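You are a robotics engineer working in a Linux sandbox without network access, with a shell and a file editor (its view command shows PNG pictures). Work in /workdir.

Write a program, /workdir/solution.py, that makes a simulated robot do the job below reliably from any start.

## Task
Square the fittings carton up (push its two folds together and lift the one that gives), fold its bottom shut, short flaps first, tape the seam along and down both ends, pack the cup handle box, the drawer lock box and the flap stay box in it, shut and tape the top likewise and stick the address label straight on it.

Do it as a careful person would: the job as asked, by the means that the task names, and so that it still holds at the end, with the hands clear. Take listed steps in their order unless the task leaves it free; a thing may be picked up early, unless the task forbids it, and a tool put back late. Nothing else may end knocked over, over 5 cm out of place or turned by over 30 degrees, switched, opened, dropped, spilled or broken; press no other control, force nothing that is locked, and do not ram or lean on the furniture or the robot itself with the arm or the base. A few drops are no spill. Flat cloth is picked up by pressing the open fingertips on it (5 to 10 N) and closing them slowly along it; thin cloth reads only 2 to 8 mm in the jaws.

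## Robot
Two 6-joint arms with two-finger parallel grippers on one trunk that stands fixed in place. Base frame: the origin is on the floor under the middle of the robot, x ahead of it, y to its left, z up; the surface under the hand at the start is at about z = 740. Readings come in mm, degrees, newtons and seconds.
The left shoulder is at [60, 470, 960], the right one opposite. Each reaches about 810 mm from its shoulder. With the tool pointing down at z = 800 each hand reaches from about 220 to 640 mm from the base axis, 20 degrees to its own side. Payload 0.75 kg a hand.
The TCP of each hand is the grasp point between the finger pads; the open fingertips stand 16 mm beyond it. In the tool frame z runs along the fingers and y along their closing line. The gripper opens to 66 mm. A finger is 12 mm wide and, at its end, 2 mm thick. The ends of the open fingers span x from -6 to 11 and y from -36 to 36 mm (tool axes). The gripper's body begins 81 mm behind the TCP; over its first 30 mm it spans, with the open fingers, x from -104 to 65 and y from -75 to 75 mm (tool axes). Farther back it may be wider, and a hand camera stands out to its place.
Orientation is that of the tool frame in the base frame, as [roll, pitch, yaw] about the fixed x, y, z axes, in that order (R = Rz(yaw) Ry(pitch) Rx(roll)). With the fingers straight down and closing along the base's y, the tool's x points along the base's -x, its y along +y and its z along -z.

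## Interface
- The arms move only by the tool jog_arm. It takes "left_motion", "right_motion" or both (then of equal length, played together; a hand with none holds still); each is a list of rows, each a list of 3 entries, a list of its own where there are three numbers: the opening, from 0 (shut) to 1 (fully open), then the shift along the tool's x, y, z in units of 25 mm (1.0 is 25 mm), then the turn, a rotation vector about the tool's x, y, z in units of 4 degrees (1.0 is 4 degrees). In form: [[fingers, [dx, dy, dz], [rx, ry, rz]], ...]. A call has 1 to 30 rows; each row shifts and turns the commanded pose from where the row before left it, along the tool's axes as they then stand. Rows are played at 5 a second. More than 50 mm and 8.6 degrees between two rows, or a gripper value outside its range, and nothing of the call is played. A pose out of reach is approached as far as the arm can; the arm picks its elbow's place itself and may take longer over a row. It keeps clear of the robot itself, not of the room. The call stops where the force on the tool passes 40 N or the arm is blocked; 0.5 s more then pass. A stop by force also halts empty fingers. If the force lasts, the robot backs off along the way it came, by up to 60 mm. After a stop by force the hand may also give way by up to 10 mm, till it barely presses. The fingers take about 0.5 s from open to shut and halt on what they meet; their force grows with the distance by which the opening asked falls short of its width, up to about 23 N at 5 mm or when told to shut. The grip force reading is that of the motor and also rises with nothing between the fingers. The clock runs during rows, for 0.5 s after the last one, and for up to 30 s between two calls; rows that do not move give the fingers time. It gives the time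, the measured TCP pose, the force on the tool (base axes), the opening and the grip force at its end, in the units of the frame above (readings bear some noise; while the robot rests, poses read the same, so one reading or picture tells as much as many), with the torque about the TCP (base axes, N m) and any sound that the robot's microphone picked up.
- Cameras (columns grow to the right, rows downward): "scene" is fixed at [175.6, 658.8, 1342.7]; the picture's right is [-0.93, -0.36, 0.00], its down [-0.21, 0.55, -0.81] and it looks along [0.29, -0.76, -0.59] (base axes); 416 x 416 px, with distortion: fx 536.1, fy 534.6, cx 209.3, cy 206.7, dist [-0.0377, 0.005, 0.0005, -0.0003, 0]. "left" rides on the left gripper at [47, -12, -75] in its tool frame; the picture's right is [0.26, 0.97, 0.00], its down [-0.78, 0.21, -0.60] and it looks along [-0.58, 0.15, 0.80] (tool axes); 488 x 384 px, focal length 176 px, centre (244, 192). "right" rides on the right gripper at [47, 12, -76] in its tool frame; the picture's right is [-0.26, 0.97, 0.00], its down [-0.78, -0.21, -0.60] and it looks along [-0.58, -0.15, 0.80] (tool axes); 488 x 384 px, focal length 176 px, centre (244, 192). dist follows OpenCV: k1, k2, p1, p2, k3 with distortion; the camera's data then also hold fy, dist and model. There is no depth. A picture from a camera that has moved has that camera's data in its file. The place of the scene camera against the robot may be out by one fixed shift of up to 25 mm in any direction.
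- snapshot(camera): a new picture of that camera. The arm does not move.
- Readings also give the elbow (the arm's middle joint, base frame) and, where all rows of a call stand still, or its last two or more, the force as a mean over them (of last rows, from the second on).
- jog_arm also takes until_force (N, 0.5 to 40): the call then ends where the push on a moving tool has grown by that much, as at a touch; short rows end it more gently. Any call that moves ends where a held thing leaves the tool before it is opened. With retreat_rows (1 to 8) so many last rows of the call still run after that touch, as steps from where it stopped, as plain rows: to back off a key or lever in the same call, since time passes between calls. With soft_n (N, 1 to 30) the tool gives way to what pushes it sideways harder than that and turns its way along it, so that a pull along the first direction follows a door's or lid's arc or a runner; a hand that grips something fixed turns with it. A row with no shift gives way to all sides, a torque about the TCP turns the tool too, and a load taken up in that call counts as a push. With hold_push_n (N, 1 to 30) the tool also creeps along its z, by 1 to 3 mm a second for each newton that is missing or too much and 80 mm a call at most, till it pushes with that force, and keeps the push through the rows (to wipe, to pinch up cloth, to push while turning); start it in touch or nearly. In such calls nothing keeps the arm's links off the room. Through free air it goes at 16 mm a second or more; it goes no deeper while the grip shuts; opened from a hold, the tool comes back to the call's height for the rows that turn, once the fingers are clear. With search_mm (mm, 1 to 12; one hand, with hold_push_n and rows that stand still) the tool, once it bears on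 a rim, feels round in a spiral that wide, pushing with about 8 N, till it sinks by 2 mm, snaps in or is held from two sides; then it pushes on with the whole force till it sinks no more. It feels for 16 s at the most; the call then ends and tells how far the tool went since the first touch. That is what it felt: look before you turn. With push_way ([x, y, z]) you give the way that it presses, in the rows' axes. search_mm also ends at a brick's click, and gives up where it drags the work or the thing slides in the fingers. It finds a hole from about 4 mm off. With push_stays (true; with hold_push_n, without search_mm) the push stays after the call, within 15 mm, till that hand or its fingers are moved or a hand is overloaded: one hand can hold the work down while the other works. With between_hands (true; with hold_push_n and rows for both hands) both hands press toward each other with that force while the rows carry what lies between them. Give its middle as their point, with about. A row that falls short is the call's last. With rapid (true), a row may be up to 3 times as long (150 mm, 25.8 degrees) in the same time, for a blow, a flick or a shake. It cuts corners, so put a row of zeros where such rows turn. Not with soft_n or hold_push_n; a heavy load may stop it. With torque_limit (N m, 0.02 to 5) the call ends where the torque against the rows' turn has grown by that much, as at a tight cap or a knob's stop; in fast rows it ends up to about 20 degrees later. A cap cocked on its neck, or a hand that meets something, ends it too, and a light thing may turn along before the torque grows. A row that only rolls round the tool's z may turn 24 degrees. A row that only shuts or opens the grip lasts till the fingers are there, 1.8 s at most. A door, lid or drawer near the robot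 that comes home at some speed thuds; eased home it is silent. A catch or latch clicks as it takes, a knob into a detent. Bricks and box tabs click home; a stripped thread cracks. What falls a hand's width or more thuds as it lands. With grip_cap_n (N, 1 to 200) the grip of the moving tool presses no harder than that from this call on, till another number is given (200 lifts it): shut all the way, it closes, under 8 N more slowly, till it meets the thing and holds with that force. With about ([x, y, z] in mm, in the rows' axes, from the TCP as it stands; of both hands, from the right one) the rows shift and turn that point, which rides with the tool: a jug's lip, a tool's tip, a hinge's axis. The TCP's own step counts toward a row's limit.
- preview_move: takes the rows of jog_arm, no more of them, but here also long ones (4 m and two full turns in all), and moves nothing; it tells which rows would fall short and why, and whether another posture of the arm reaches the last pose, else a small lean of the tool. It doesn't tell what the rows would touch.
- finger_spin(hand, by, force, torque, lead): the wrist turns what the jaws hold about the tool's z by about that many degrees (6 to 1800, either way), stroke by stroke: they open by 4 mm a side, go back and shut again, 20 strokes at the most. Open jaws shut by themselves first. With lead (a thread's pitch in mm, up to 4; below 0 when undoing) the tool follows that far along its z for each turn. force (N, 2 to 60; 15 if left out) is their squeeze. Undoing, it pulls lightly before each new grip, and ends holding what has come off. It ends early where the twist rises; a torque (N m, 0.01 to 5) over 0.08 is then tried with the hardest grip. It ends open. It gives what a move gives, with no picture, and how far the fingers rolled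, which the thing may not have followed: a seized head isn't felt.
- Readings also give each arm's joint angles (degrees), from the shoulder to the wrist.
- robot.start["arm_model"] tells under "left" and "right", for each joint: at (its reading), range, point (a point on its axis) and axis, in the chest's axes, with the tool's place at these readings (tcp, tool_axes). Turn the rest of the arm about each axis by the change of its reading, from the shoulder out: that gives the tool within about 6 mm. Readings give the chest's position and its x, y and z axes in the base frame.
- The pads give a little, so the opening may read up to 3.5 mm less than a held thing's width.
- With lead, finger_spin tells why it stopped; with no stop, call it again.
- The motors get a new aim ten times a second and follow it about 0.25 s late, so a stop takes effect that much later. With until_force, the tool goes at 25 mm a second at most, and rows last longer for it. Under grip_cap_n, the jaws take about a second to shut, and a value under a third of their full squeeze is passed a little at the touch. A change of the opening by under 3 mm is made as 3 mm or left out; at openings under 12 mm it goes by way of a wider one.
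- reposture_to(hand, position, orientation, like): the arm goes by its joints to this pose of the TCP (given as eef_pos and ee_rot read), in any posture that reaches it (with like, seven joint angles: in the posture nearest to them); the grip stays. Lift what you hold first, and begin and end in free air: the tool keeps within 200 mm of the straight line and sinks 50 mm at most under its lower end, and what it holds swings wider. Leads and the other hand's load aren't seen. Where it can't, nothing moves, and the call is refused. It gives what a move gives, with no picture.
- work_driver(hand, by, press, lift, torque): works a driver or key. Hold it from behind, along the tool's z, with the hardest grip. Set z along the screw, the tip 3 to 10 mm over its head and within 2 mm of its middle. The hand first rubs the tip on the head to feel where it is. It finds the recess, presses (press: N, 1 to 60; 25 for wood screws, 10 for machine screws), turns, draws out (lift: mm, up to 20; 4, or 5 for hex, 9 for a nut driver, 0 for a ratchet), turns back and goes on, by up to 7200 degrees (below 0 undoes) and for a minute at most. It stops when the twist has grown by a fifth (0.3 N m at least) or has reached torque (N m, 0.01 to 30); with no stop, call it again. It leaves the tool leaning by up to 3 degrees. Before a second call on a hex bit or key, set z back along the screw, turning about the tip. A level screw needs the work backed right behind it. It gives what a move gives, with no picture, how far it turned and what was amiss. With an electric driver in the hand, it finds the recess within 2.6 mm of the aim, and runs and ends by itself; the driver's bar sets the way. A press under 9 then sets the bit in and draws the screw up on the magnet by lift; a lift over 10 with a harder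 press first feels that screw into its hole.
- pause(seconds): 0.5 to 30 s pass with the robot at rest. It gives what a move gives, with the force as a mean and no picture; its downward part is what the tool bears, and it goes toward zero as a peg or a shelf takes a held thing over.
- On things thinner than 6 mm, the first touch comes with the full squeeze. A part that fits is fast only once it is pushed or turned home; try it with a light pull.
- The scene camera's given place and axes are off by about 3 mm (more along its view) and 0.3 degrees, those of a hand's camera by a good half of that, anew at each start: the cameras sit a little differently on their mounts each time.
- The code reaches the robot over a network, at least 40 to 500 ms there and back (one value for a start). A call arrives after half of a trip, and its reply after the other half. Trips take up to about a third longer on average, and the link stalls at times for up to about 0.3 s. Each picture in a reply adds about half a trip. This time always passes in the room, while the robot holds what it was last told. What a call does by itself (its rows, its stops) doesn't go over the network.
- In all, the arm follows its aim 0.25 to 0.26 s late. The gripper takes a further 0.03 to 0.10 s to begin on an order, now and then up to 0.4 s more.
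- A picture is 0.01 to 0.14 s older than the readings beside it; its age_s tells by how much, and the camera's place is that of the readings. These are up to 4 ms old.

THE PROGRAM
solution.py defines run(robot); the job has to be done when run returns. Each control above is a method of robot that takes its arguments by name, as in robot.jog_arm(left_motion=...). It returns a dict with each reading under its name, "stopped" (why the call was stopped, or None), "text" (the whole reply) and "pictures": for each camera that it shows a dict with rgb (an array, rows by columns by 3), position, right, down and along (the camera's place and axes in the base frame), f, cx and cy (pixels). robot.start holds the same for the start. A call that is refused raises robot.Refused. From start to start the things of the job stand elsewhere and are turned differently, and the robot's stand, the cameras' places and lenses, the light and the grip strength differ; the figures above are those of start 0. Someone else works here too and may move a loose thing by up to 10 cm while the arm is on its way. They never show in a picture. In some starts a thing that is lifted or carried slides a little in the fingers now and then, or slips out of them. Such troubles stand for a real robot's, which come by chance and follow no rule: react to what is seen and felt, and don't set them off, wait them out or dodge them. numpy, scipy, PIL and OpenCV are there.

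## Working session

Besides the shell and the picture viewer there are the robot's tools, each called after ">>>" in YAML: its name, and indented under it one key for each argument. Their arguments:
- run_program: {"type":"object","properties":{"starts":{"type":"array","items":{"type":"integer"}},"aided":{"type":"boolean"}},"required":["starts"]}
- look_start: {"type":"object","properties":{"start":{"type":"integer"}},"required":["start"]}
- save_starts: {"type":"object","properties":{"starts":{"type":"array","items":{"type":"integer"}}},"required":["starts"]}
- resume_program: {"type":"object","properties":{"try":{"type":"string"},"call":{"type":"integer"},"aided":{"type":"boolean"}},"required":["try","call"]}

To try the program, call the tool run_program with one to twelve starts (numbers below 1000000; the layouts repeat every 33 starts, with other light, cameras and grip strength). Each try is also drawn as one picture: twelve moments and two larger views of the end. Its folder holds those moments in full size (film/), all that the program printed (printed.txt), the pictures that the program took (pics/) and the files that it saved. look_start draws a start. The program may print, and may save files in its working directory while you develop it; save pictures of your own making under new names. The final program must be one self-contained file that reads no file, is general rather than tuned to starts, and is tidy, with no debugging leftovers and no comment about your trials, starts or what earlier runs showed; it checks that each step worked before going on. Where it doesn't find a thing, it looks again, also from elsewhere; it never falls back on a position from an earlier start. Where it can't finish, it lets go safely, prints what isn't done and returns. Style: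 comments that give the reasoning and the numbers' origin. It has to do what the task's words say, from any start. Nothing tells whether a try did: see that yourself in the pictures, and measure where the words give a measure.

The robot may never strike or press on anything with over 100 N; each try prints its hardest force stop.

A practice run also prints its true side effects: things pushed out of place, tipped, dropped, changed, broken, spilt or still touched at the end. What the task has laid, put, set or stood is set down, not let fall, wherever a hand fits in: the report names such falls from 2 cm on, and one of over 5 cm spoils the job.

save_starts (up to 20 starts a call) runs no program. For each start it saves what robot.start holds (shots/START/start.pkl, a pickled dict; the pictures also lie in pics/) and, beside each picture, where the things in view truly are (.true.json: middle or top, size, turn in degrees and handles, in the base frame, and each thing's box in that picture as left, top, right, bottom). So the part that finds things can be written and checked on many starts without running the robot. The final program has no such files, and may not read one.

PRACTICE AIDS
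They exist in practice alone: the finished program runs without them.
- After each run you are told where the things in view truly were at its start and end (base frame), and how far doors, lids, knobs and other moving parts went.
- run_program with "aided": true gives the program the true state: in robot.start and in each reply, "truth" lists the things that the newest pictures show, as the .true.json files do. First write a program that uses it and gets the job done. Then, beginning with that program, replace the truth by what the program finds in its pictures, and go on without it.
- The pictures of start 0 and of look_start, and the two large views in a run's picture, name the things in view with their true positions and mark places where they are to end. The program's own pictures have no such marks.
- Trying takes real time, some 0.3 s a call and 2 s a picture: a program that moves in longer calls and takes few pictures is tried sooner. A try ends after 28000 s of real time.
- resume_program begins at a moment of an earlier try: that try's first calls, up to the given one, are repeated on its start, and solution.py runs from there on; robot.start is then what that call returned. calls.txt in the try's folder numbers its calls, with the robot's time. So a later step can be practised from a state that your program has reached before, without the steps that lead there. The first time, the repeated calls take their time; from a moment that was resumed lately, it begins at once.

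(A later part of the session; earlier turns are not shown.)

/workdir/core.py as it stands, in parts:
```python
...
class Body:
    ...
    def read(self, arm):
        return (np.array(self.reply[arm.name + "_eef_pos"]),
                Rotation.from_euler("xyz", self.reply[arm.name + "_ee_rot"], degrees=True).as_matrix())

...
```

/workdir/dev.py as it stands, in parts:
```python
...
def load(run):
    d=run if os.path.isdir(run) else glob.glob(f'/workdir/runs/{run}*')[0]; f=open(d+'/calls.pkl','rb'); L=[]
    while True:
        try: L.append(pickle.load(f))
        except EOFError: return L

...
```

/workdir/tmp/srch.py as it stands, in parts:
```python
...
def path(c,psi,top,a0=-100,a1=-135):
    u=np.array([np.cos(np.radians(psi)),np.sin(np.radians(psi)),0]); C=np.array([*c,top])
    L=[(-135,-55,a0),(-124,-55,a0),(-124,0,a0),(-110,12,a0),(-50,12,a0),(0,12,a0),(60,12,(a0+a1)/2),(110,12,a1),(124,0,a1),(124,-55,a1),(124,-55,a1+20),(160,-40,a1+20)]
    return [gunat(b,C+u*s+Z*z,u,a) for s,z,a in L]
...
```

>>> run_program:
  starts: [237,238,239,240,242,243,244,245,256,283]
  aided: false

```text
start 237: the program ran to its end; ended at 1112 s after 614 calls; force stops 0; side effects: none; picture: runs/132_start237/film.png
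truly, at the start (base frame, mm): fittings carton middle [346.0, -69.0, 742.0], turned -73.0 degrees; cup handle box middle [345.0, 364.0, 761.0], turned -178.0 degrees; fittings carton inside top [303.0, -82.0, 818.0], turned -73.0 degrees; drawer lock box middle [455.0, 175.0, 760.0], turned 102.0 degrees; flap stay box middle [314.0, 217.0, 757.0], turned -29.0 degrees; address label middle [586.0, 270.0, 815.0], turned -91.0 degrees; label feeder middle [612.0, 270.0, 777.0], turned -91.0 degrees; fittings carton left bottom flap middle [254.0, -60.0, 748.0], turned to 0.0 degrees (shut 90.0, open 0.0); fittings carton left wall middle [335.0, -35.0, 748.0], turned to 2.0 degrees (shut 90.0, open 0.0); fittings carton front bottom flap middle [261.0, -94.0, 742.0], turned to 0.0 degrees (shut 90.0, open 0.0); fittings carton left top flap middle [417.0, -10.0, 748.0], turned to 0.0 degrees (shut 90.0, open 0.0); fittings carton front top flap middle [431.0, -43.0, 742.0], turned to 0.0 degrees (shut 90.0, open 0.0); fittings carton back bottom flap middle [304.0, -238.0, 751.0], turned to 0.0 degrees (shut 90.0, open 0.0); fittings carton back wall middle [389.0, -212.0, 751.0], turned to 178.0 degrees (shut 90.0, open 0.0); fittings carton back top flap middle [474.0, -186.0, 751.0], turned to 0.0 degrees (shut 90.0, open 0.0)
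truly, at the end (base frame, mm): fittings carton middle [431.0, -64.0, 792.0], turned -41.0 degrees; address label middle [398.0, -85.0, 845.0], turned -130.0 degrees; red tape gun middle [411.0, -509.0, 769.0], turned 18.0 degrees; fittings carton back top flap middle [355.0, -151.0, 843.0], turned to 89.9 degrees (shut 90.0, open 0.0); fittings carton back wall middle [330.0, -180.0, 792.0], turned to 90.5 degrees (shut 90.0, open 0.0); fittings carton right top flap middle [436.0, -170.0, 839.0], turned to 90.0 degrees (shut 90.0, open 0.0); fittings carton right wall middle [464.0, -196.0, 792.0], turned to 89.5 degrees (shut 90.0, open 0.0); label feeder middle [612.0, 270.0, 777.0], turned -91.0 degrees; fittings carton front top flap middle [406.0, -92.0, 843.0], turned to 90.3 degrees (shut 90.0, open 0.0); fittings carton left top flap middle [325.0, -73.0, 839.0], turned to 90.0 degrees (shut 90.0, open 0.0); fittings carton left wall middle [297.0, -48.0, 792.0], turned to 89.5 degrees (shut 90.0, open 0.0)
truly, parts that move: fittings carton left bottom flap turns from 90 (shut) to 0 (open) degrees: 0 at the start, 0 to 160.9 on the way, 89.7 at the end; fittings carton left wall turns from 90 (shut) to 0 (open) degrees: 2 at the start, 2 to 135 on the way, 89.5 at the end; fittings carton front bottom flap turns from 90 (shut) to 0 (open) degrees: 0 at the start, -2.2 to 90.3 on the way, 90 at the end; fittings carton left top flap turns from 90 (shut) to 0 (open) degrees: 0 at the start, 0 to 160.4 on the way, 90 at the end; fittings carton front top flap turns from 90 (shut) to 0 (open) degrees: 0 at the start, -0.3 to 90.3 on the way, 90.3 at the end; fittings carton back bottom flap turns from 90 (shut) to 0 (open) degrees: 0 at the start, -1 to 90.3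 on the way, 90 at the end; fittings carton back wall turns from 90 (shut) to 0 (open) degrees: 178 at the start, 45 to 178 on the way, 90.5 at the end; fittings carton back top flap turns from 90 (shut) to 0 (open) degrees: 0 at the start, -1.2 to 90.3 on the way, 89.9 at the end
tape: the thing has left the fingers

start 238: the program ran to its end; ended at 1076 s after 640 calls; force stops 0; side effects: none; picture: runs/132_start238/film.png
truly, at the start (base frame, mm): fittings carton middle [380.0, -205.0, 742.0], turned -90.0 degrees; cup handle box middle [323.0, 0.0, 761.0], turned -30.0 degrees; fittings carton inside top [335.0, -205.0, 818.0], turned -90.0 degrees; drawer lock box middle [388.0, 201.0, 760.0], turned 68.0 degrees; flap stay box middle [501.0, -35.0, 757.0], turned 116.0 degrees; address label middle [505.0, 90.0, 815.0], turned -90.0 degrees; fittings carton back top flap middle [469.0, -355.0, 751.0], turned to 0.0 degrees (shut 90.0, open 0.0); fittings carton front top flap middle [469.0, -205.0, 742.0], turned to 0.0 degrees (shut 90.0, open 0.0); fittings carton left top flap middle [465.0, -170.0, 748.0], turned to 0.0 degrees (shut 90.0, open 0.0); fittings carton back wall middle [380.0, -355.0, 751.0], turned to 178.0 degrees (shut 90.0, open 0.0); fittings carton left wall middle [380.0, -170.0, 748.0], turned to 2.0 degrees (shut 90.0, open 0.0); fittings carton right top flap middle [465.0, -390.0, 744.0], turned to -0.0 degrees (shut 90.0, open 0.0); fittings carton right wall middle [380.0, -390.0, 744.0], turned to 2.0 degrees (shut 90.0, open 0.0); fittings carton back bottom flap middle [291.0, -355.0, 751.0], turned to 0.0 degrees (shut 90.0, open 0.0); fittings carton front bottom flap middle [291.0, -205.0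, 742.0], turned to 0.0 degrees (shut 90.0, open 0.0); fittings carton left bottom flap middle [295.0, -170.0, 748.0], turned to 0.0 degrees (shut 90.0, open 0.0)
truly, at the end (base frame, mm): fittings carton middle [426.0, -69.0, 792.0], turned -39.0 degrees; address label middle [393.0, -100.0, 845.0], turned -128.0 degrees; red tape gun middle [406.0, -615.0, 769.0], turned 10.0 degrees; fittings carton back top flap middle [355.0, -160.0, 843.0], turned to 90.1 degrees (shut 90.0, open 0.0); fittings carton back wall middle [331.0, -190.0, 792.0], turned to 90.6 degrees (shut 90.0, open 0.0); fittings carton right top flap middle [436.0, -176.0, 838.0], turned to 91.6 degrees (shut 90.0, open 0.0); fittings carton right wall middle [466.0, -200.0, 792.0], turned to 89.4 degrees (shut 90.0, open 0.0); label feeder middle [531.0, 90.0, 777.0], turned -90.0 degrees; fittings carton front top flap middle [402.0, -99.0, 843.0], turned to 90.2 degrees (shut 90.0, open 0.0); fittings carton left top flap middle [321.0, -83.0, 839.0], turned to 90.3 degrees (shut 90.0, open 0.0); fittings carton left wall middle [291.0, -60.0, 792.0], turned to 89.4 degrees (shut 90.0, open 0.0)
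truly, parts that move: fittings carton back top flap turns from 90 (shut) to 0 (open) degrees: 0 at the start, -0.9 to 90.4 on the way, 90.1 at the end; fittings carton front top flap turns from 90 (shut) to 0 (open) degrees: 0 at the start, 0 to 90.3 on the way, 90.2 at the end; fittings carton left top flap turns from 90 (shut) to 0 (open) degrees: 0 at the start, 0 to 160.7 on the way, 90.3 at the end; fittings carton back wall turns from 90 (shut) to 0 (open) degrees: 178 at the start, 45 to 178 on the way, 90.6 at the end; fittings carton left wall turns from 90 (shut) to 0 (open) degrees: 2 at the start, 2 to 135 on the way, 89.4 at the end; fittings carton right top flap turns from 90 (shut) to 0 (open) degrees: -0 at the start, -0 to 163.9 on the way, 91.6 at the end; fittings carton right wall turns from 90 (shut) to 0 (open) degrees: 2 at the start, 2 to 135 on the way, 89.4 at the end; fittings carton back bottom flap turns from 90 (shut) to 0 (open) degrees: 0 at the start, -1.5 to 90.3 on the way, 90 at the end

start 239: the program ran to its end; ended at 1353 s after 654 calls; force stops 2, the hardest at 42 N; side effects: none; picture: runs/132_start239/film.png
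truly, at the start (base frame, mm): fittings carton middle [465.0, -109.0, 742.0], turned -81.0 degrees; cup handle box middle [361.0, 233.0, 761.0], turned 177.0 degrees; fittings carton inside top [420.0, -116.0, 818.0], turned -81.0 degrees; drawer lock box middle [307.0, 97.0, 760.0], turned 126.0 degrees; flap stay box middle [446.0, 141.0, 757.0], turned -24.0 degrees; address label middle [549.0, 184.0, 815.0], turned -91.0 degrees; fittings carton back bottom flap middle [400.0, -271.0, 751.0], turned to 0.0 degrees (shut 90.0, open 0.0); fittings carton front bottom flap middle [377.0, -123.0, 742.0], turned to 0.0 degrees (shut 90.0, open 0.0); fittings carton left bottom flap middle [375.0, -88.0, 748.0], turned to 0.0 degrees (shut 90.0, open 0.0); fittings carton back wall middle [488.0, -258.0, 751.0], turned to 178.0 degrees (shut 90.0, open 0.0); fittings carton right bottom flap middle [409.0, -305.0, 744.0], turned to -0.0 degrees (shut 90.0, open 0.0); fittings carton left wall middle [459.0, -75.0, 748.0], turned to 2.0 degrees (shut 90.0, open 0.0); label feeder middle [575.0, 183.0, 777.0], turned -91.0 degrees; fittings carton right wall middle [493.0, -292.0, 744.0], turned to 2.0 degrees (shut 90.0, open 0.0); fittings carton back top flap middle [575.0, -244.0, 751.0], turned to 0.0 degrees (shut 90.0, open 0.0); fittings carton front top flap middle [552.0, -96.0, 742.0], turned to 0.0 degrees (shut 90.0, open 0.0)
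truly, at the end (base frame, mm): fittings carton middle [421.0, -70.0, 792.0], turned -39.0 degrees; address label middle [390.0, -96.0, 845.0], turned -128.0 degrees; fittings carton back top flap middle [348.0, -160.0, 843.0], turned to 90.1 degrees (shut 90.0, open 0.0); fittings carton back wall middle [324.0, -190.0, 792.0], turned to 90.2 degrees (shut 90.0, open 0.0); red tape gun middle [533.0, -553.0, 769.0], turned -13.0 degrees; fittings carton right wall middle [459.0, -201.0, 792.0], turned to 89.8 degrees (shut 90.0, open 0.0); label feeder middle [575.0, 183.0, 777.0], turned -91.0 degrees; fittings carton front top flap middle [397.0, -100.0, 843.0], turned to 90.5 degrees (shut 90.0, open 0.0); fittings carton left top flap middle [315.0, -84.0, 837.0], turned to 93.2 degrees (shut 90.0, open 0.0)
truly, parts that move: fittings carton back bottom flap turns from 90 (shut) to 0 (open) degrees: 0 at the start, 0 to 90.4 on the way, 90 at the end; fittings carton front bottom flap turns from 90 (shut) to 0 (open) degrees: 0 at the start, -1.9 to 90.5 on the way, 90 at the end; fittings carton left bottom flap turns from 90 (shut) to 0 (open) degrees: 0 at the start, 0 to 161.8 on the way, 89.7 at the end; fittings carton back wall turns from 90 (shut) to 0 (open) degrees: 178 at the start, 45 to 178 on the way, 90.2 at the end; fittings carton right bottom flap turns from 90 (shut) to 0 (open) degrees: -0 at the start, -0 to 160.4 on the way, 89.7 at the end; fittings carton left wall turns from 90 (shut) to 0 (open) degrees: 2 at the start, 2 to 135 on the way, 89.8 at the end; fittings carton right wall turns from 90 (shut) to 0 (open) degrees: 2 at the start, 2 to 135 on the way, 89.8 at the end; fittings carton back top flap turns from 90 (shut) to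 0 (open) degrees: 0 at the start, -1 to 90.5 on the way, 90.1 at the end
tape: the thing has left the fingers
tape: stopped in row 4 (right hand): the force on the tool passed its limit at 42 N (the readings are from after the stop); the commanded pose is now the measured one
tape: stopped in row 6 (right hand): the force on the tool passed its limit at 40 N (the readings are from after the stop); the commanded pose is now the measured one

start 240: the program ran to its end; ended at 1181 s after 599 calls; force stops 0; side effects: none; picture: runs/132_start240/film.png
truly, at the start (base frame, mm): cup handle box middle [390.0, 71.0, 761.0], turned 95.0 degrees; fittings carton inside top [465.0, -261.0, 818.0], turned -104.0 degrees; drawer lock box middle [340.0, -53.0, 760.0], turned -122.0 degrees; flap stay box middle [460.0, -72.0, 757.0], turned -169.0 degrees; address label middle [569.0, 120.0, 815.0], turned -75.0 degrees; fittings carton left bottom flap middle [434.0, -218.0, 748.0], turned to 0.0 degrees (shut 90.0, open 0.0); fittings carton front bottom flap middle [422.0, -251.0, 742.0], turned to 0.0 degrees (shut 90.0, open 0.0); fittings carton back bottom flap middle [386.0, -397.0, 751.0], turned to 0.0 degrees (shut 90.0, open 0.0); fittings carton left wall middle [516.0, -238.0, 748.0], turned to 2.0 degrees (shut 90.0, open 0.0); fittings carton back wall middle [473.0, -418.0, 751.0], turned to 178.0 degrees (shut 90.0, open 0.0); fittings carton left top flap middle [599.0, -258.0, 748.0], turned to 0.0 degrees (shut 90.0, open 0.0); fittings carton front top flap middle [594.0, -293.0, 742.0], turned to 0.0 degrees (shut 90.0, open 0.0); label feeder middle [594.0, 127.0, 777.0], turned -75.0 degrees; fittings carton back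 top flap middle [559.0, -439.0, 751.0], turned to 0.0 degrees (shut 90.0, open 0.0); fittings carton right top flap middle [547.0, -472.0, 744.0], turned to -0.0 degrees (shut 90.0, open 0.0); red tape gun middle [413.0, -607.0, 769.0], turned 13.0 degrees
truly, at the end (base frame, mm): fittings carton middle [420.0, -71.0, 792.0], turned -39.0 degrees; address label middle [387.0, -100.0, 845.0], turned -129.0 degrees; red tape gun middle [414.0, -605.0, 769.0], turned 13.0 degrees; fittings carton back top flap middle [350.0, -163.0, 843.0], turned to 90.0 degrees (shut 90.0, open 0.0); fittings carton back wall middle [326.0, -192.0, 792.0], turned to 90.9 degrees (shut 90.0, open 0.0); fittings carton right top flap middle [430.0, -179.0, 838.0], turned to 91.2 degrees (shut 90.0, open 0.0); fittings carton right wall middle [460.0, -202.0, 792.0], turned to 89.1 degrees (shut 90.0, open 0.0); fittings carton front top flap middle [396.0, -101.0, 843.0], turned to 90.4 degrees (shut 90.0, open 0.0); fittings carton left top flap middle [316.0, -85.0, 839.0], turned to 90.7 degrees (shut 90.0, open 0.0); label feeder middle [594.0, 127.0, 777.0], turned -75.0 degrees; fittings carton left wall middle [286.0, -62.0, 792.0], turned to 89.1 degrees (shut 90.0, open 0.0)
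truly, parts that move: fittings carton left bottom flap turns from 90 (shut) to 0 (open) degrees: 0 at the start, 0 to 163.2 on the way, 89.7 at the end; fittings carton front bottom flap turns from 90 (shut) to 0 (open) degrees: 0 at the start, -3.2 to 90.4 on the way, 90 at the end; fittings carton back bottom flap turns from 90 (shut) to 0 (open) degrees: 0 at the start, 0 to 90.4 on the way, 90 at the end; fittings carton left wall turns from 90 (shut) to 0 (open) degrees: 2 at the start, 2 to 135 on the way, 89.1 at the end; fittings carton back wall turns from 90 (shut) to 0 (open) degrees: 178 at the start, 45 to 178 on the way, 90.9 at the end; fittings carton left top flap turns from 90 (shut) to 0 (open) degrees: 0 at the start, 0 to 159.3 on the way, 90.7 at the end; fittings carton front top flap turns from 90 (shut) to 0 (open) degrees: 0 at the start, -0.2 to 90.4 on the way, 90.4 at the end; fittings carton back top flap turns from 90 (shut) to 0 (open) degrees: 0 at the start, -1.4 to 90.4 on the way, 90 at the end

start 242: the program ran to its end; ended at 1035 s after 566 calls; force stops 0; side effects: none; picture: runs/132_start242/film.png
truly, at the start (base frame, mm): fittings carton middle [279.0, -34.0, 742.0], turned -72.0 degrees; cup handle box middle [418.0, 203.0, 761.0], turned 33.0 degrees; fittings carton inside top [237.0, -48.0, 818.0], turned -72.0 degrees; drawer lock box middle [281.0, 166.0, 760.0], turned -178.0 degrees; flap stay box middle [491.0, 68.0, 757.0], turned -40.0 degrees; address label middle [543.0, 199.0, 815.0], turned -86.0 degrees; fittings carton back wall middle [326.0, -177.0, 751.0], turned to 178.0 degrees (shut 90.0, open 0.0); fittings carton back top flap middle [411.0, -149.0, 751.0],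 turned to 0.0 degrees (shut 90.0, open 0.0); fittings carton front top flap middle [364.0, -6.0, 742.0], turned to 0.0 degrees (shut 90.0, open 0.0); fittings carton left top flap middle [349.0, 26.0, 748.0], turned to 0.0 degrees (shut 90.0, open 0.0); fittings carton left wall middle [268.0, -1.0, 748.0], turned to 2.0 degrees (shut 90.0, open 0.0); fittings carton back bottom flap middle [242.0, -204.0, 751.0], turned to 0.0 degrees (shut 90.0, open 0.0); fittings carton front bottom flap middle [195.0, -62.0, 742.0], turned to 0.0 degrees (shut 90.0, open 0.0); fittings carton left bottom flap middle [188.0, -27.0, 748.0], turned to 0.0 degrees (shut 90.0, open 0.0); label feeder middle [569.0, 201.0, 777.0], turned -86.0 degrees; leaflet middle [704.0, -101.0, 873.0], turned -98.0 degrees
truly, at the end (base frame, mm): fittings carton middle [425.0, -68.0, 792.0], turned -42.0 degrees; address label middle [395.0, -95.0, 846.0], turned -131.0 degrees; red tape gun middle [430.0, -503.0, 769.0], turned 30.0 degrees; fittings carton back top flap middle [349.0, -155.0, 843.0], turned to 90.1 degrees (shut 90.0, open 0.0); fittings carton back wall middle [324.0, -183.0, 792.0], turned to 90.3 degrees (shut 90.0, open 0.0); fittings carton right wall middle [458.0, -200.0, 792.0], turned to 89.7 degrees (shut 90.0, open 0.0); label feeder middle [569.0, 201.0, 777.0], turned -86.0 degrees; fittings carton front top flap middle [400.0, -97.0, 843.0], turned to 90.3 degrees (shut 90.0, open 0.0); fittings carton left top flap middle [319.0, -77.0, 839.0], turned to 90.5 degrees (shut 90.0, open 0.0); fittings carton left wall middle [291.0, -51.0, 792.0], turned to 89.7 degrees (shut 90.0, open 0.0)
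truly, parts that move: fittings carton back wall turns from 90 (shut) to 0 (open) degrees: 178 at the start, 45 to 178 on the way, 90.3 at the end; fittings carton back top flap turns from 90 (shut) to 0 (open) degrees: 0 at the start, -1.2 to 90.5 on the way, 90.1 at the end; fittings carton front top flap turns from 90 (shut) to 0 (open) degrees: 0 at the start, 0 to 90.5 on the way, 90.3 at the end; fittings carton left top flap turns from 90 (shut) to 0 (open) degrees: 0 at the start, 0 to 160.9 on the way, 90.5 at the end; fittings carton left wall turns from 90 (shut) to 0 (open) degrees: 2 at the start, 2 to 135 on the way, 89.7 at the end; fittings carton back bottom flap turns from 90 (shut) to 0 (open) degrees: 0 at the start, 0 to 90.3 on the way, 90 at the end; fittings carton front bottom flap turns from 90 (shut) to 0 (open) degrees: 0 at the start, -2.3 to 90.3 on the way, 90 at the end; fittings carton left bottom flap turns from 90 (shut) to 0 (open) degrees: 0 at the start, 0 to 160.8 on the way, 89.7 at the end

start 243: the program ran to its end; ended at 1173 s after 592 calls; force stops 0; side effects: none; picture: runs/132_start243/film.png
truly, at the start (base frame, mm): fittings carton middle [445.0, -176.0, 742.0], turned -116.0 degrees; cup handle box middle [552.0, 265.0, 761.0], turned -11.0 degrees; fittings carton inside top [405.0, -156.0, 818.0], turned -116.0 degrees; drawer lock box middle [323.0, 107.0, 760.0], turned 178.0 degrees; flap stay box middle [452.0, 38.0, 757.0], turned 87.0 degrees; address label middle [638.0, 91.0, 815.0], turned -114.0 degrees; fittings carton back bottom flap middle [299.0, -271.0, 751.0], turned to 0.0 degrees (shut 90.0, open 0.0); fittings carton front bottom flap middle [365.0, -137.0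, 742.0], turned to 0.0 degrees (shut 90.0, open 0.0); fittings carton left bottom flap middle [384.0, -107.0, 748.0], turned to 0.0 degrees (shut 90.0, open 0.0); fittings carton back wall middle [379.0, -310.0, 751.0], turned to 178.0 degrees (shut 90.0, open 0.0); label feeder middle [661.0, 81.0, 777.0], turned -114.0 degrees; fittings carton left wall middle [461.0, -144.0, 748.0], turned to 2.0 degrees (shut 90.0, open 0.0); fittings carton back top flap middle [459.0, -349.0, 751.0], turned to 0.0 degrees (shut 90.0, open 0.0); fittings carton left top flap middle [537.0, -182.0, 748.0], turned to 0.0 degrees (shut 90.0, open 0.0); fittings carton front top flap middle [525.0, -215.0, 742.0], turned to 0.0 degrees (shut 90.0, open 0.0)
truly, at the end (base frame, mm): fittings carton middle [435.0, -65.0, 792.0], turned -42.0 degrees; address label middle [403.0, -88.0, 845.0], turned -132.0 degrees; red tape gun middle [504.0, -580.0, 769.0], turned 22.0 degrees; fittings carton back top flap middle [360.0, -153.0, 843.0], turned to 90.0 degrees (shut 90.0, open 0.0); fittings carton back wall middle [335.0, -182.0, 792.0], turned to 91.6 degrees (shut 90.0, open 0.0); fittings carton right wall middle [467.0, -199.0, 792.0], turned to 88.4 degrees (shut 90.0, open 0.0); fittings carton front top flap middle [409.0, -94.0, 843.0], turned to 90.4 degrees (shut 90.0, open 0.0); fittings carton left top flap middle [331.0, -73.0, 837.0], turned to 92.5 degrees (shut 90.0, open 0.0); fittings carton left wall middle [302.0, -48.0, 792.0], turned to 88.4 degrees (shut 90.0, open 0.0)
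truly, parts that move: fittings carton back bottom flap turns from 90 (shut) to 0 (open) degrees: 0 at the start, 0 to 90.3 on the way, 90 at the end; fittings carton front bottom flap turns from 90 (shut) to 0 (open) degrees: 0 at the start, -3.4 to 90.4 on the way, 90 at the end; fittings carton left bottom flap turns from 90 (shut) to 0 (open) degrees: 0 at the start, 0 to 160.4 on the way, 89.7 at the end; fittings carton back wall turns from 90 (shut) to 0 (open) degrees: 178 at the start, 45 to 178 on the way, 91.6 at the end; fittings carton left wall turns from 90 (shut) to 0 (open) degrees: 2 at the start, 2 to 135 on the way, 88.4 at the end; fittings carton back top flap turns from 90 (shut) to 0 (open) degrees: 0 at the start, -1.4 to 90.5 on the way, 90 at the end; fittings carton left top flap turns from 90 (shut) to 0 (open) degrees: 0 at the start, 0 to 164.4 on the way, 92.5 at the end; fittings carton front top flap turns from 90 (shut) to 0 (open) degrees: 0 at the start, 0 to 90.4 on the way, 90.4 at the end
pack: the flap stay box has been moved

start 244: the program ran to its end; ended at 1041 s after 554 calls; force stops 0; side effects: none; picture: runs/132_start244/film.png
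truly, at the start (base frame, mm): fittings carton middle [480.0, -105.0, 742.0], turned -90.0 degrees; cup handle box middle [368.0, 249.0, 761.0], turned -22.0 degrees; fittings carton inside top [435.0, -105.0, 818.0], turned -90.0 degrees; drawer lock box middle [342.0, 81.0, 760.0], turned -48.0 degrees; flap stay box middle [510.0, 95.0, 757.0], turned 3.0 degrees; address label middle [605.0, 190.0, 815.0], turned -90.0 degrees; fittings carton left bottom flap middle [395.0, -70.0, 748.0], turned to 0.0 degrees (shut 90.0, open 0.0); fittings carton front bottom flap middle [391.0, -105.0, 742.0], turned to 0.0 degrees (shut 90.0, open 0.0); fittings carton back bottom flap middle [391.0, -255.0, 751.0], turned to 0.0 degrees (shut 90.0, open 0.0); label feeder middle [631.0, 190.0, 777.0], turned -90.0 degrees; fittings carton left wall middle [480.0, -70.0, 748.0], turned to 2.0 degrees (shut 90.0, open 0.0); fittings carton right bottom flap middle [395.0, -290.0, 744.0], turned to -0.0 degrees (shut 90.0, open 0.0); fittings carton back wall middle [480.0, -255.0, 751.0], turned to 178.0 degrees (shut 90.0, open 0.0); fittings carton right wall middle [480.0, -290.0, 744.0], turned to 2.0 degrees (shut 90.0, open 0.0); fittings carton left top flap middle [565.0, -70.0, 748.0], turned to 0.0 degrees (shut 90.0, open 0.0); fittings carton front top flap middle [569.0, -105.0, 742.0], turned to 0.0 degrees (shut 90.0, open 0.0)
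truly, at the end (base frame, mm): fittings carton middle [423.0, -65.0, 792.0], turned -39.0 degrees; address label middle [389.0, -96.0, 846.0], turned -129.0 degrees; red tape gun middle [505.0, -518.0, 769.0], turned 10.0 degrees; fittings carton back top flap middle [352.0, -156.0, 843.0], turned to 90.0 degrees (shut 90.0, open 0.0); fittings carton back wall middle [328.0, -185.0, 792.0], turned to 91.0 degrees (shut 90.0, open 0.0); fittings carton right wall middle [462.0, -196.0, 792.0], turned to 89.0 degrees (shut 90.0, open 0.0); fittings carton front top flap middle [399.0, -94.0, 843.0], turned to 90.2 degrees (shut 90.0, open 0.0); fittings carton left top flap middle [319.0, -78.0, 838.0], turned to 91.5 degrees (shut 90.0, open 0.0); label feeder middle [631.0, 190.0, 777.0], turned -90.0 degrees; fittings carton left wall middle [289.0, -54.0, 792.0], turned to 89.0 degrees (shut 90.0, open 0.0)
truly, parts that move: fittings carton left bottom flap turns from 90 (shut) to 0 (open) degrees: 0 at the start, 0 to 160.3 on the way, 89.7 at the end; fittings carton front bottom flap turns from 90 (shut) to 0 (open) degrees: 0 at the start, -1.5 to 90.4 on the way, 90 at the end; fittings carton back bottom flap turns from 90 (shut) to 0 (open) degrees: 0 at the start, -1.5 to 90.4 on the way, 90 at the end; fittings carton left wall turns from 90 (shut) to 0 (open) degrees: 2 at the start, 2 to 135 on the way, 89 at the end; fittings carton right bottom flap turns from 90 (shut) to 0 (open) degrees: -0 at the start, -0 to 162.1 on the way, 89.7 at the end; fittings carton back wall turns from 90 (shut) to 0 (open) degrees: 178 at the start, 45 to 178 on the way, 91 at the end; fittings carton right wall turns from 90 (shut) to 0 (open) degrees: 2 at the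 start, 2 to 135 on the way, 89 at the end; fittings carton left top flap turns from 90 (shut) to 0 (open) degrees: 0 at the start, 0 to 162.7 on the way, 91.5 at the end

start 245: the program ran to its end; ended at 1341 s after 642 calls; force stops 0; side effects: none; picture: runs/132_start245/film.png
truly, at the start (base frame, mm): cup handle box middle [414.0, 154.0, 761.0], turned 162.0 degrees; fittings carton inside top [498.0, -189.0, 818.0], turned -94.0 degrees; drawer lock box middle [328.0, -3.0, 760.0], turned 177.0 degrees; flap stay box middle [482.0, -8.0, 757.0], turned 162.0 degrees; address label middle [622.0, 61.0, 815.0], turned -98.0 degrees; fittings carton back bottom flap middle [444.0, -335.0, 751.0], turned to 0.0 degrees (shut 90.0, open 0.0); fittings carton front bottom flap middle [454.0, -186.0, 742.0], turned to 0.0 degrees (shut 90.0, open 0.0); fittings carton right bottom flap middle [446.0, -371.0, 744.0], turned to -0.0 degrees (shut 90.0, open 0.0); fittings carton left bottom flap middle [460.0, -151.0, 748.0], turned to 0.0 degrees (shut 90.0, open 0.0); fittings carton back wall middle [533.0, -341.0, 751.0], turned to 178.0 degrees (shut 90.0, open 0.0); fittings carton right wall middle [530.0, -377.0, 744.0], turned to 2.0 degrees (shut 90.0, open 0.0); fittings carton left wall middle [545.0, -157.0, 748.0], turned to 2.0 degrees (shut 90.0, open 0.0); fittings carton back top flap middle [621.0, -347.0, 751.0], turned to 0.0 degrees (shut 90.0, open 0.0); fittings carton front top flap middle [631.0, -198.0, 742.0], turned to 0.0 degrees (shut 90.0, open 0.0); fittings carton right top flap middle [615.0, -382.0, 744.0], turned to -0.0 degrees (shut 90.0, open 0.0); fittings carton left top flap middle [630.0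, -162.0, 748.0], turned to 0.0 degrees (shut 90.0, open 0.0)
truly, at the end (base frame, mm): fittings carton middle [421.0, -73.0, 792.0], turned -40.0 degrees; address label middle [386.0, -99.0, 845.0], turned -130.0 degrees; red tape gun middle [460.0, -592.0, 769.0], turned 11.0 degrees; fittings carton back top flap middle [349.0, -163.0, 843.0], turned to 90.1 degrees (shut 90.0, open 0.0); fittings carton back wall middle [325.0, -192.0, 792.0], turned to 91.1 degrees (shut 90.0, open 0.0); fittings carton right top flap middle [429.0, -180.0, 838.0], turned to 92.5 degrees (shut 90.0, open 0.0); fittings carton right wall middle [459.0, -205.0, 792.0], turned to 88.9 degrees (shut 90.0, open 0.0); fittings carton front top flap middle [397.0, -102.0, 843.0], turned to 90.4 degrees (shut 90.0, open 0.0); fittings carton left top flap middle [317.0, -85.0, 837.0], turned to 92.8 degrees (shut 90.0, open 0.0)
truly, parts that move: fittings carton back bottom flap turns from 90 (shut) to 0 (open) degrees: 0 at the start, 0 to 90.4 on the way, 90 at the end; fittings carton front bottom flap turns from 90 (shut) to 0 (open) degrees: 0 at the start, -2.2 to 90.4 on the way, 90 at the end; fittings carton right bottom flap turns from 90 (shut) to 0 (open) degrees: -0 at the start, -0 to 164.9 on the way, 89.7 at the end; fittings carton left bottom flap turns from 90 (shut) to 0 (open) degrees: 0 at the start, 0 to 158.2 on the way, 89.7 at the end; fittings carton back wall turns from 90 (shut) to 0 (open) degrees: 178 at the start, 45 to 178 on the way, 91.1 at the end; fittings carton right wall turns from 90 (shut) to 0 (open) degrees: 2 at the start, 2 to 135 on the way, 88.9 at the end; fittings carton left wall turns from 90 (shut) to 0 (open) degrees: 2 at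 the start, 2 to 135 on the way, 88.9 at the end; fittings carton back top flap turns from 90 (shut) to 0 (open) degrees: 0 at the start, -1.8 to 90.5 on the way, 90.1 at the end
park: the cup handle box has been moved
tape: the thing has left the fingers

start 256: the program ran to its end; ended at 1154 s after 567 calls; force stops 0; side effects: none; picture: runs/132_start256/film.png
truly, at the start (base frame, mm): fittings carton middle [487.0, -102.0, 742.0], turned -98.0 degrees; cup handle box middle [355.0, 371.0, 761.0], turned 85.0 degrees; fittings carton inside top [443.0, -97.0, 818.0], turned -98.0 degrees; drawer lock box middle [350.0, 166.0, 760.0], turned 48.0 degrees; flap stay box middle [506.0, 83.0, 757.0], turned -3.0 degrees; address label middle [698.0, 192.0, 815.0], turned -90.0 degrees; fittings carton front bottom flap middle [399.0, -91.0, 742.0], turned to 0.0 degrees (shut 90.0, open 0.0); fittings carton left bottom flap middle [407.0, -56.0, 748.0], turned to 0.0 degrees (shut 90.0, open 0.0); fittings carton back bottom flap middle [379.0, -239.0, 751.0], turned to 0.0 degrees (shut 90.0, open 0.0); fittings carton left wall middle [492.0, -68.0, 748.0], turned to 2.0 degrees (shut 90.0, open 0.0); fittings carton right bottom flap middle [378.0, -275.0, 744.0], turned to -0.0 degrees (shut 90.0, open 0.0); fittings carton back wall middle [467.0, -251.0, 751.0], turned to 178.0 degrees (shut 90.0, open 0.0); fittings carton right wall middle [462.0, -286.0, 744.0], turned to 2.0 degrees (shut 90.0, open 0.0); fittings carton left top flap middle [576.0, -79.0, 748.0], turned to 0.0 degrees (shut 90.0, open 0.0); fittings carton front top flap middle [575.0, -114.0, 742.0], turned to 0.0 degrees (shut 90.0, open 0.0); fittings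 carton back top flap middle [555.0, -263.0, 751.0], turned to 0.0 degrees (shut 90.0, open 0.0)
truly, at the end (base frame, mm): fittings carton middle [420.0, -63.0, 792.0], turned -37.0 degrees; address label middle [391.0, -91.0, 845.0], turned -127.0 degrees; red tape gun middle [474.0, -502.0, 769.0], turned 11.0 degrees; fittings carton back top flap middle [353.0, -157.0, 843.0], turned to 90.0 degrees (shut 90.0, open 0.0); fittings carton back wall middle [330.0, -188.0, 792.0], turned to 91.4 degrees (shut 90.0, open 0.0); fittings carton right wall middle [464.0, -193.0, 792.0], turned to 88.6 degrees (shut 90.0, open 0.0); fittings carton front top flap middle [397.0, -94.0, 843.0], turned to 90.4 degrees (shut 90.0, open 0.0); fittings carton left top flap middle [316.0, -80.0, 837.0], turned to 92.8 degrees (shut 90.0, open 0.0)
truly, parts that move: fittings carton front bottom flap turns from 90 (shut) to 0 (open) degrees: 0 at the start, -4.5 to 90.5 on the way, 90 at the end; fittings carton left bottom flap turns from 90 (shut) to 0 (open) degrees: 0 at the start, 0 to 161.4 on the way, 89.7 at the end; fittings carton back bottom flap turns from 90 (shut) to 0 (open) degrees: 0 at the start, 0 to 90.4 on the way, 90 at the end; fittings carton left wall turns from 90 (shut) to 0 (open) degrees: 2 at the start, 2 to 135 on the way, 88.6 at the end; fittings carton right bottom flap turns from 90 (shut) to 0 (open) degrees: -0 at the start, -0 to 161.7 on the way, 89.7 at the end; fittings carton back wall turns from 90 (shut) to 0 (open) degrees: 178 at the start, 45 to 178 on the way, 91.4 at the end; fittings carton right wall turns from 90 (shut) to 0 (open) degrees: 2 at the start, 2 to 135 on the way, 88.6 at the end; fittings carton left top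 flap turns from 90 (shut) to 0 (open) degrees: 0 at the start, 0 to 164.3 on the way, 92.8 at the end

start 283: the program ran to its end; ended at 1126 s after 670 calls; force stops 0; side effects: none; picture: runs/132_start283/film.png
truly, at the start (base frame, mm): cup handle box middle [286.0, 41.0, 761.0], turned 112.0 degrees; fittings carton inside top [385.0, -189.0, 818.0], turned -118.0 degrees; drawer lock box middle [401.0, 3.0, 760.0], turned -12.0 degrees; flap stay box middle [524.0, 20.0, 757.0], turned -176.0 degrees; address label middle [539.0, 165.0, 815.0], turned -118.0 degrees; fittings carton front bottom flap middle [346.0, -168.0, 742.0], turned to 0.0 degrees (shut 90.0, open 0.0); fittings carton left bottom flap middle [366.0, -139.0, 748.0], turned to 0.0 degrees (shut 90.0, open 0.0); fittings carton left wall middle [441.0, -179.0, 748.0], turned to 2.0 degrees (shut 90.0, open 0.0); fittings carton back bottom flap middle [275.0, -300.0, 751.0], turned to 0.0 degrees (shut 90.0, open 0.0); fittings carton back wall middle [353.0, -342.0, 751.0], turned to 178.0 degrees (shut 90.0, open 0.0); fittings carton left top flap middle [516.0, -220.0, 748.0], turned to 0.0 degrees (shut 90.0, open 0.0); fittings carton front top flap middle [503.0, -252.0, 742.0], turned to 0.0 degrees (shut 90.0, open 0.0); fittings carton back top flap middle [431.0, -384.0, 751.0], turned to 0.0 degrees (shut 90.0, open 0.0); label feeder middle [562.0, 153.0, 777.0], turned -118.0 degrees; leaflet middle [726.0, -219.0, 873.0], turned -87.0 degrees
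truly, at the end (base frame, mm): fittings carton middle [426.0, -62.0, 792.0], turned -39.0 degrees; address label middle [394.0, -88.0, 846.0], turned -128.0 degrees; fittings carton back top flap middle [356.0, -154.0, 843.0], turned to 90.0 degrees (shut 90.0, open 0.0); red tape gun middle [511.0, -571.0, 769.0], turned 14.0 degrees; fittings carton back wall middle [332.0, -183.0, 792.0], turned to 91.5 degrees (shut 90.0, open 0.0); fittings carton right top flap middle [436.0, -169.0, 838.0], turned to 91.0 degrees (shut 90.0, open 0.0); fittings carton right wall middle [466.0, -193.0, 792.0], turned to 88.5 degrees (shut 90.0, open 0.0); label feeder middle [562.0, 153.0, 777.0], turned -118.0 degrees; fittings carton front top flap middle [402.0, -91.0, 843.0], turned to 90.1 degrees (shut 90.0, open 0.0); fittings carton left top flap middle [322.0, -75.0, 839.0], turned to 89.9 degrees (shut 90.0, open 0.0); fittings carton left wall middle [292.0, -52.0, 792.0], turned to 88.5 degrees (shut 90.0, open 0.0)
truly, parts that move: fittings carton front bottom flap turns from 90 (shut) to 0 (open) degrees: 0 at the start, -3 to 90.5 on the way, 90 at the end; fittings carton left bottom flap turns from 90 (shut) to 0 (open) degrees: 0 at the start, 0 to 164.8 on the way, 89.7 at the end; fittings carton left wall turns from 90 (shut) to 0 (open) degrees: 2 at the start, 2 to 135 on the way, 88.5 at the end; fittings carton back bottom flap turns from 90 (shut) to 0 (open) degrees: 0 at the start, 0 to 90.4 on the way, 90 at the end; fittings carton back wall turns from 90 (shut) to 0 (open) degrees: 178 at the start, 45 to 178 on the way, 91.5 at the end; fittings carton left top flap turns from 90 (shut) to 0 (open) degrees: 0 at the start, 0 to 165.1 on the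 way, 89.9 at the end; fittings carton front top flap turns from 90 (shut) to 0 (open) degrees: 0 at the start, 0 to 90.4 on the way, 90.1 at the end; fittings carton back top flap turns from 90 (shut) to 0 (open) degrees: 0 at the start, -0.4 to 90.4 on the way, 90 at the end
pack: the drawer lock box isn't in the jaws
```

```bash
cd /workdir; python3 tmp/ends.py 132; cat tmp/ends.py; for d in runs/132_*; do echo $d; cat $d/printed.txt | cut -c1-140; done; head -12 runs/132_start239/calls.txt | cut -c1-200; ls runs/132_start239/pics | head -5; ls runs/132_start239/pics | wc -l
```

```text
"""the last pair of hand pictures of the carton in each try of a run -> tmp/a.png"""
import sys,glob,cv2,numpy as np,os,json
ims=[]
for d in sorted(glob.glob(f'runs/{sys.argv[1]}_start*')):
    n=lambda f:int(os.path.basename(f).split('_')[0])
    L=max(glob.glob(d+'/pics/*_left.png'),key=n); R=min(glob.glob(d+'/pics/*_right.png'),key=lambda f:abs(n(f)-n(L)))
    pair=[]
    for f in (L,R):
        a=cv2.imread(f); hsv=cv2.cvtColor(cv2.GaussianBlur(a,(0,0),2),cv2.COLOR_BGR2HSV)
        j=json.load(open(f[:-3]+'json')); p=np.array([375,-110,815])-j['position']; z=p@j['along']
        cx=int(np.clip(j['cx']+j['f']*(p@j['right'])/z,120,368)); cy=int(np.clip(j['cy']+j['f']*(p@j['down'])/z,100,284))
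        pair.append(cv2.resize(a[cy-100:cy+100,cx-120:cx+120],None,fx=1.35,fy=1.35,interpolation=cv2.INTER_CUBIC))
    b=np.hstack(pair); cv2.putText(b,d.split('_')[-1],(4,18),0,0.6,(0,255,255),2); ims.append(b)
while len(ims)%2: ims.append(0*ims[0])
cv2.imwrite('tmp/a.png',np.vstack([np.hstack(ims[i:i+2]) for i in range(0,len(ims),2)]))
runs/132_start237
tape: the thing has left the fingers
runs/132_start238
runs/132_start239
tape: the thing has left the fingers
tape: stopped in row 4 (right hand): the force on the tool passed its limit at 42 N (the readings are from after the stop); the commanded po
tape: stopped in row 6 (right hand): the force on the tool passed its limit at 40 N (the readings are from after the stop); the commanded po
runs/132_start240
runs/132_start242
runs/132_start243
pack: the flap stay box has been moved
runs/132_start244
runs/132_start245
park: the cup handle box has been moved
tape: the thing has left the fingers
runs/132_start256
runs/132_start283
pack: the drawer lock box isn't in the jaws
1 0.2 s snapshot
2 0.7 s snapshot
3 2.7 s jog_arm
4 3.1 s snapshot
5 3.6 s snapshot
6 7.5 s jog_arm
7 7.9 s snapshot
8 8.4 s snapshot
9 10.8 s jog_arm
10 11.3 s snapshot
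11 11.8 s snapshot
12 15.0 s jog_arm
000_left.json
000_left.png
000_right.json
000_right.png
000_scene.json
292
```

View /workdir/tmp/a.png

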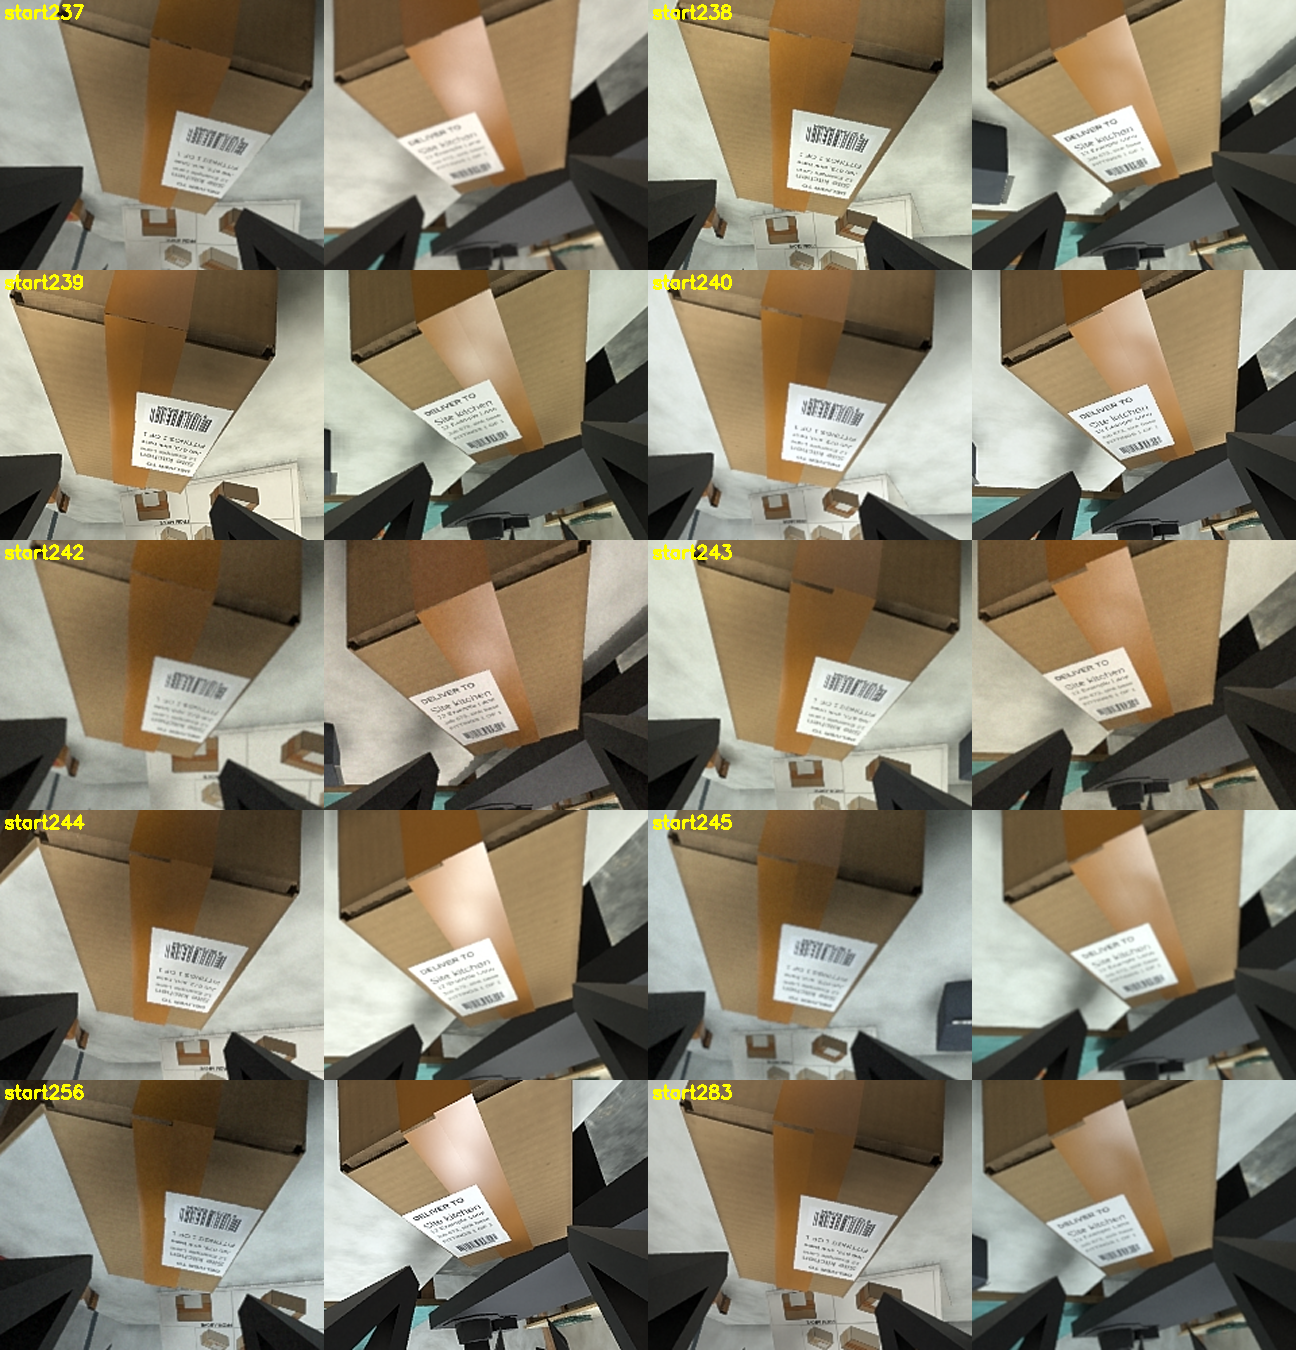

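```bash
cd /workdir; cat > tmp/mid.py <<'EOF'
"""per try: the pair of pictures of the taped bottom, and the last look into the carton -> tmp/a.png"""
import sys,glob,cv2,numpy as np,os,json
n=lambda f:int(os.path.basename(f).split('_')[0])
def crop(f,P,w=120,h=100,k=1.1):
    a=cv2.imread(f); j=json.load(open(f[:-3]+'json')); p=np.array(P)-j['position']; z=p@j['along']
    cx=int(np.clip(j['cx']+j['f']*(p@j['right'])/z,w,488-w)); cy=int(np.clip(j['cy']+j['f']*(p@j['down'])/z,h,384-h))
    return cv2.resize(a[cy-h:cy+h,cx-w:cx+w],(216,180),interpolation=cv2.INTER_AREA)
rows=[]
for d in sorted(glob.glob(f'runs/{sys.argv[1]}_start*')):
    fs=sorted(glob.glob(d+'/pics/*_left.png')+glob.glob(d+'/pics/*_right.png'),key=n)
    J={f:json.load(open(f[:-3]+'json')) for f in fs}
    pairs=[(a,b) for a,b in zip(fs,fs[1:]) if 'left' in a and 'right' in b and n(b)==n(a)+1]
    # looks at the upturned carton at the taping place with its long flaps folded
    def score(a,b):
        pa,pb=np.array(J[a]['position']),np.array(J[b]['position'])
        return pa[0]<330 and -20<pa[1]<130 and pb[0]>430 and -330<pb[1]<-170 and 1020<pa[2]<1130 and 1020<pb[2]<1130
    def tape(f):
        h=cv2.cvtColor(cv2.GaussianBlur(crop(f,(355,-132,900)),(0,0),1.5),cv2.COLOR_BGR2HSV)[30:150,50:166]; s=h[...,1].astype(float)
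        card=(h[...,0]>5)&(h[...,0]<28)&(s>60)
        return np.percentile(s[card],92)-np.median(s[card]) if card.sum()>500 else 0
    # looks into the open carton: the left camera alone, nearly straight above it
    inside=[f for f in fs if 'left' in f and abs(J[f]['position'][1]+10)<110 and 230<J[f]['position'][0]<450 and J[f]['position'][2]<1060 and n(f)>n(fs[-1])*0.55
            and not any(f==a for a,b in pairs)]
    first_in=min((n(f) for f in inside),default=10**6)
    cand=[p for p in pairs if score(*p) and n(p[0])<first_in]
    print(d[-8:],[(n(a),round(tape(a)),np.round(J[a]['position']).astype(int).tolist()) for a,b in cand],[(n(f),np.round(J[f]['position']).astype(int).tolist()) for f in inside])
EOF
python3 tmp/mid.py 132 | cut -c1-700
```

```text
start237 [(188, 18, [192, 15, 1112]), (251, 74, [187, 15, 1056])] [(394, [260, -25, 1030]), (399, [261, -27, 1030]), (432, [260, -26, 1036]), (572, [231, -23, 948])]
start238 [(273, 9, [190, 10, 1114]), (349, 77, [182, 6, 1062])] [(421, [256, -35, 1030]), (448, [260, -34, 1032]), (454, [260, -36, 1032]), (485, [258, -30, 1032]), (490, [258, -31, 1032]), (523, [256, -32, 1038]), (637, [400, 75, 1042])]
start239 [(211, 17, [188, 7, 1113]), (235, 15, [185, 8, 1110]), (251, 14, [185, 8, 1110]), (289, 16, [186, 8, 1111]), (377, 73, [184, 8, 1062])] [(448, [260, -34, 1023]), (480, [263, -34, 1034]), (485, [263, -35, 1035]), (515, [263, -32, 1034]), (520, [263, -32, 1034]), (550, [260, -32, 1030])]
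start240 [(307, 82, [190, 13, 1062])] [(380, [264, -28, 1032]), (413, [265, -29, 1036]), (418, [266, -30, 1036]), (449, [267, -29, 1034]), (454, [267, -31, 1034]), (485, [265, -28, 1034]), (596, [440, 79, 1023])]
start242 [(279, 74, [185, 8, 1063])] [(351, [250, -31, 1032]), (382, [254, -28, 1039]), (387, [254, -30, 1039]), (419, [259, -28, 1039]), (425, [260, -30, 1038]), (454, [256, -30, 1037])]
start243 [(204, 30, [190, 6, 1114]), (283, 76, [190, 7, 1061])] [(378, [255, -33, 1031]), (408, [254, -32, 1030]), (413, [254, -33, 1030]), (447, [254, -32, 1037]), (452, [254, -34, 1037]), (484, [254, -31, 1032]), (548, [230, -32, 950])]
start244 [(209, 27, [207, 26, 1117]), (273, 79, [206, 25, 1064])] [(339, [311, -7, 1032]), (370, [311, -4, 1048]), (375, [312, -6, 1048]), (407, [313, -7, 1036]), (412, [314, -7, 1036]), (444, [312, -7, 1042]), (509, [233, -24, 953])]
start245 [(335, 86, [192, 10, 1064])] [(407, [264, -34, 1030]), (439, [263, -32, 1033]), (444, [263, -33, 1034]), (478, [263, -35, 1042]), (483, [264, -36, 1041]), (513, [261, -36, 1034])]
start256 [(207, 24, [197, 20, 1112]), (275, 86, [194, 20, 1060])] [(377, [320, -5, 1041]), (382, [321, -6, 1040]), (412, [324, -2, 1032]), (417, [324, -5, 1032]), (446, [325, -2, 1033]), (523, [232, -26, 948])]
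start283 [(267, 16, [194, 7, 1110]), (329, 79, [192, 5, 1060])] [(401, [257, -32, 1026]), (431, [257, -31, 1046]), (436, [258, -33, 1047]), (463, [260, -33, 1029]), (512, [258, -26, 1034]), (517, [258, -29, 1033]), (550, [256, -25, 1033])]
```

```bash
cd /workdir; python3 - <<'EOF'
s=open('tmp/mid.py').read()
s=s[:s.index("    print(d[-8:]")]+'''    a,b=cand[-1]
    last=[f for f in inside if J[f]['position'][1]<10 and J[f]['position'][2]>1000][-1]
    row=np.hstack([crop(a,(355,-132,890)),crop(b,(355,-132,890)),crop(last,(J[last]['position'][0]+55,J[last]['position'][1]+10,800),96,80)])
    cv2.putText(row,d.split('_')[-1],(4,18),0,0.6,(0,255,255),2); rows.append(row)
while len(rows)%2: rows.append(0*rows[0])
cv2.imwrite('tmp/a.png',np.vstack([np.hstack(rows[i:i+2]) for i in range(0,len(rows),2)]))
'''
open('tmp/mid.py','w').write(s)
EOF
python3 tmp/mid.py 132
```

```text
(no output)
```

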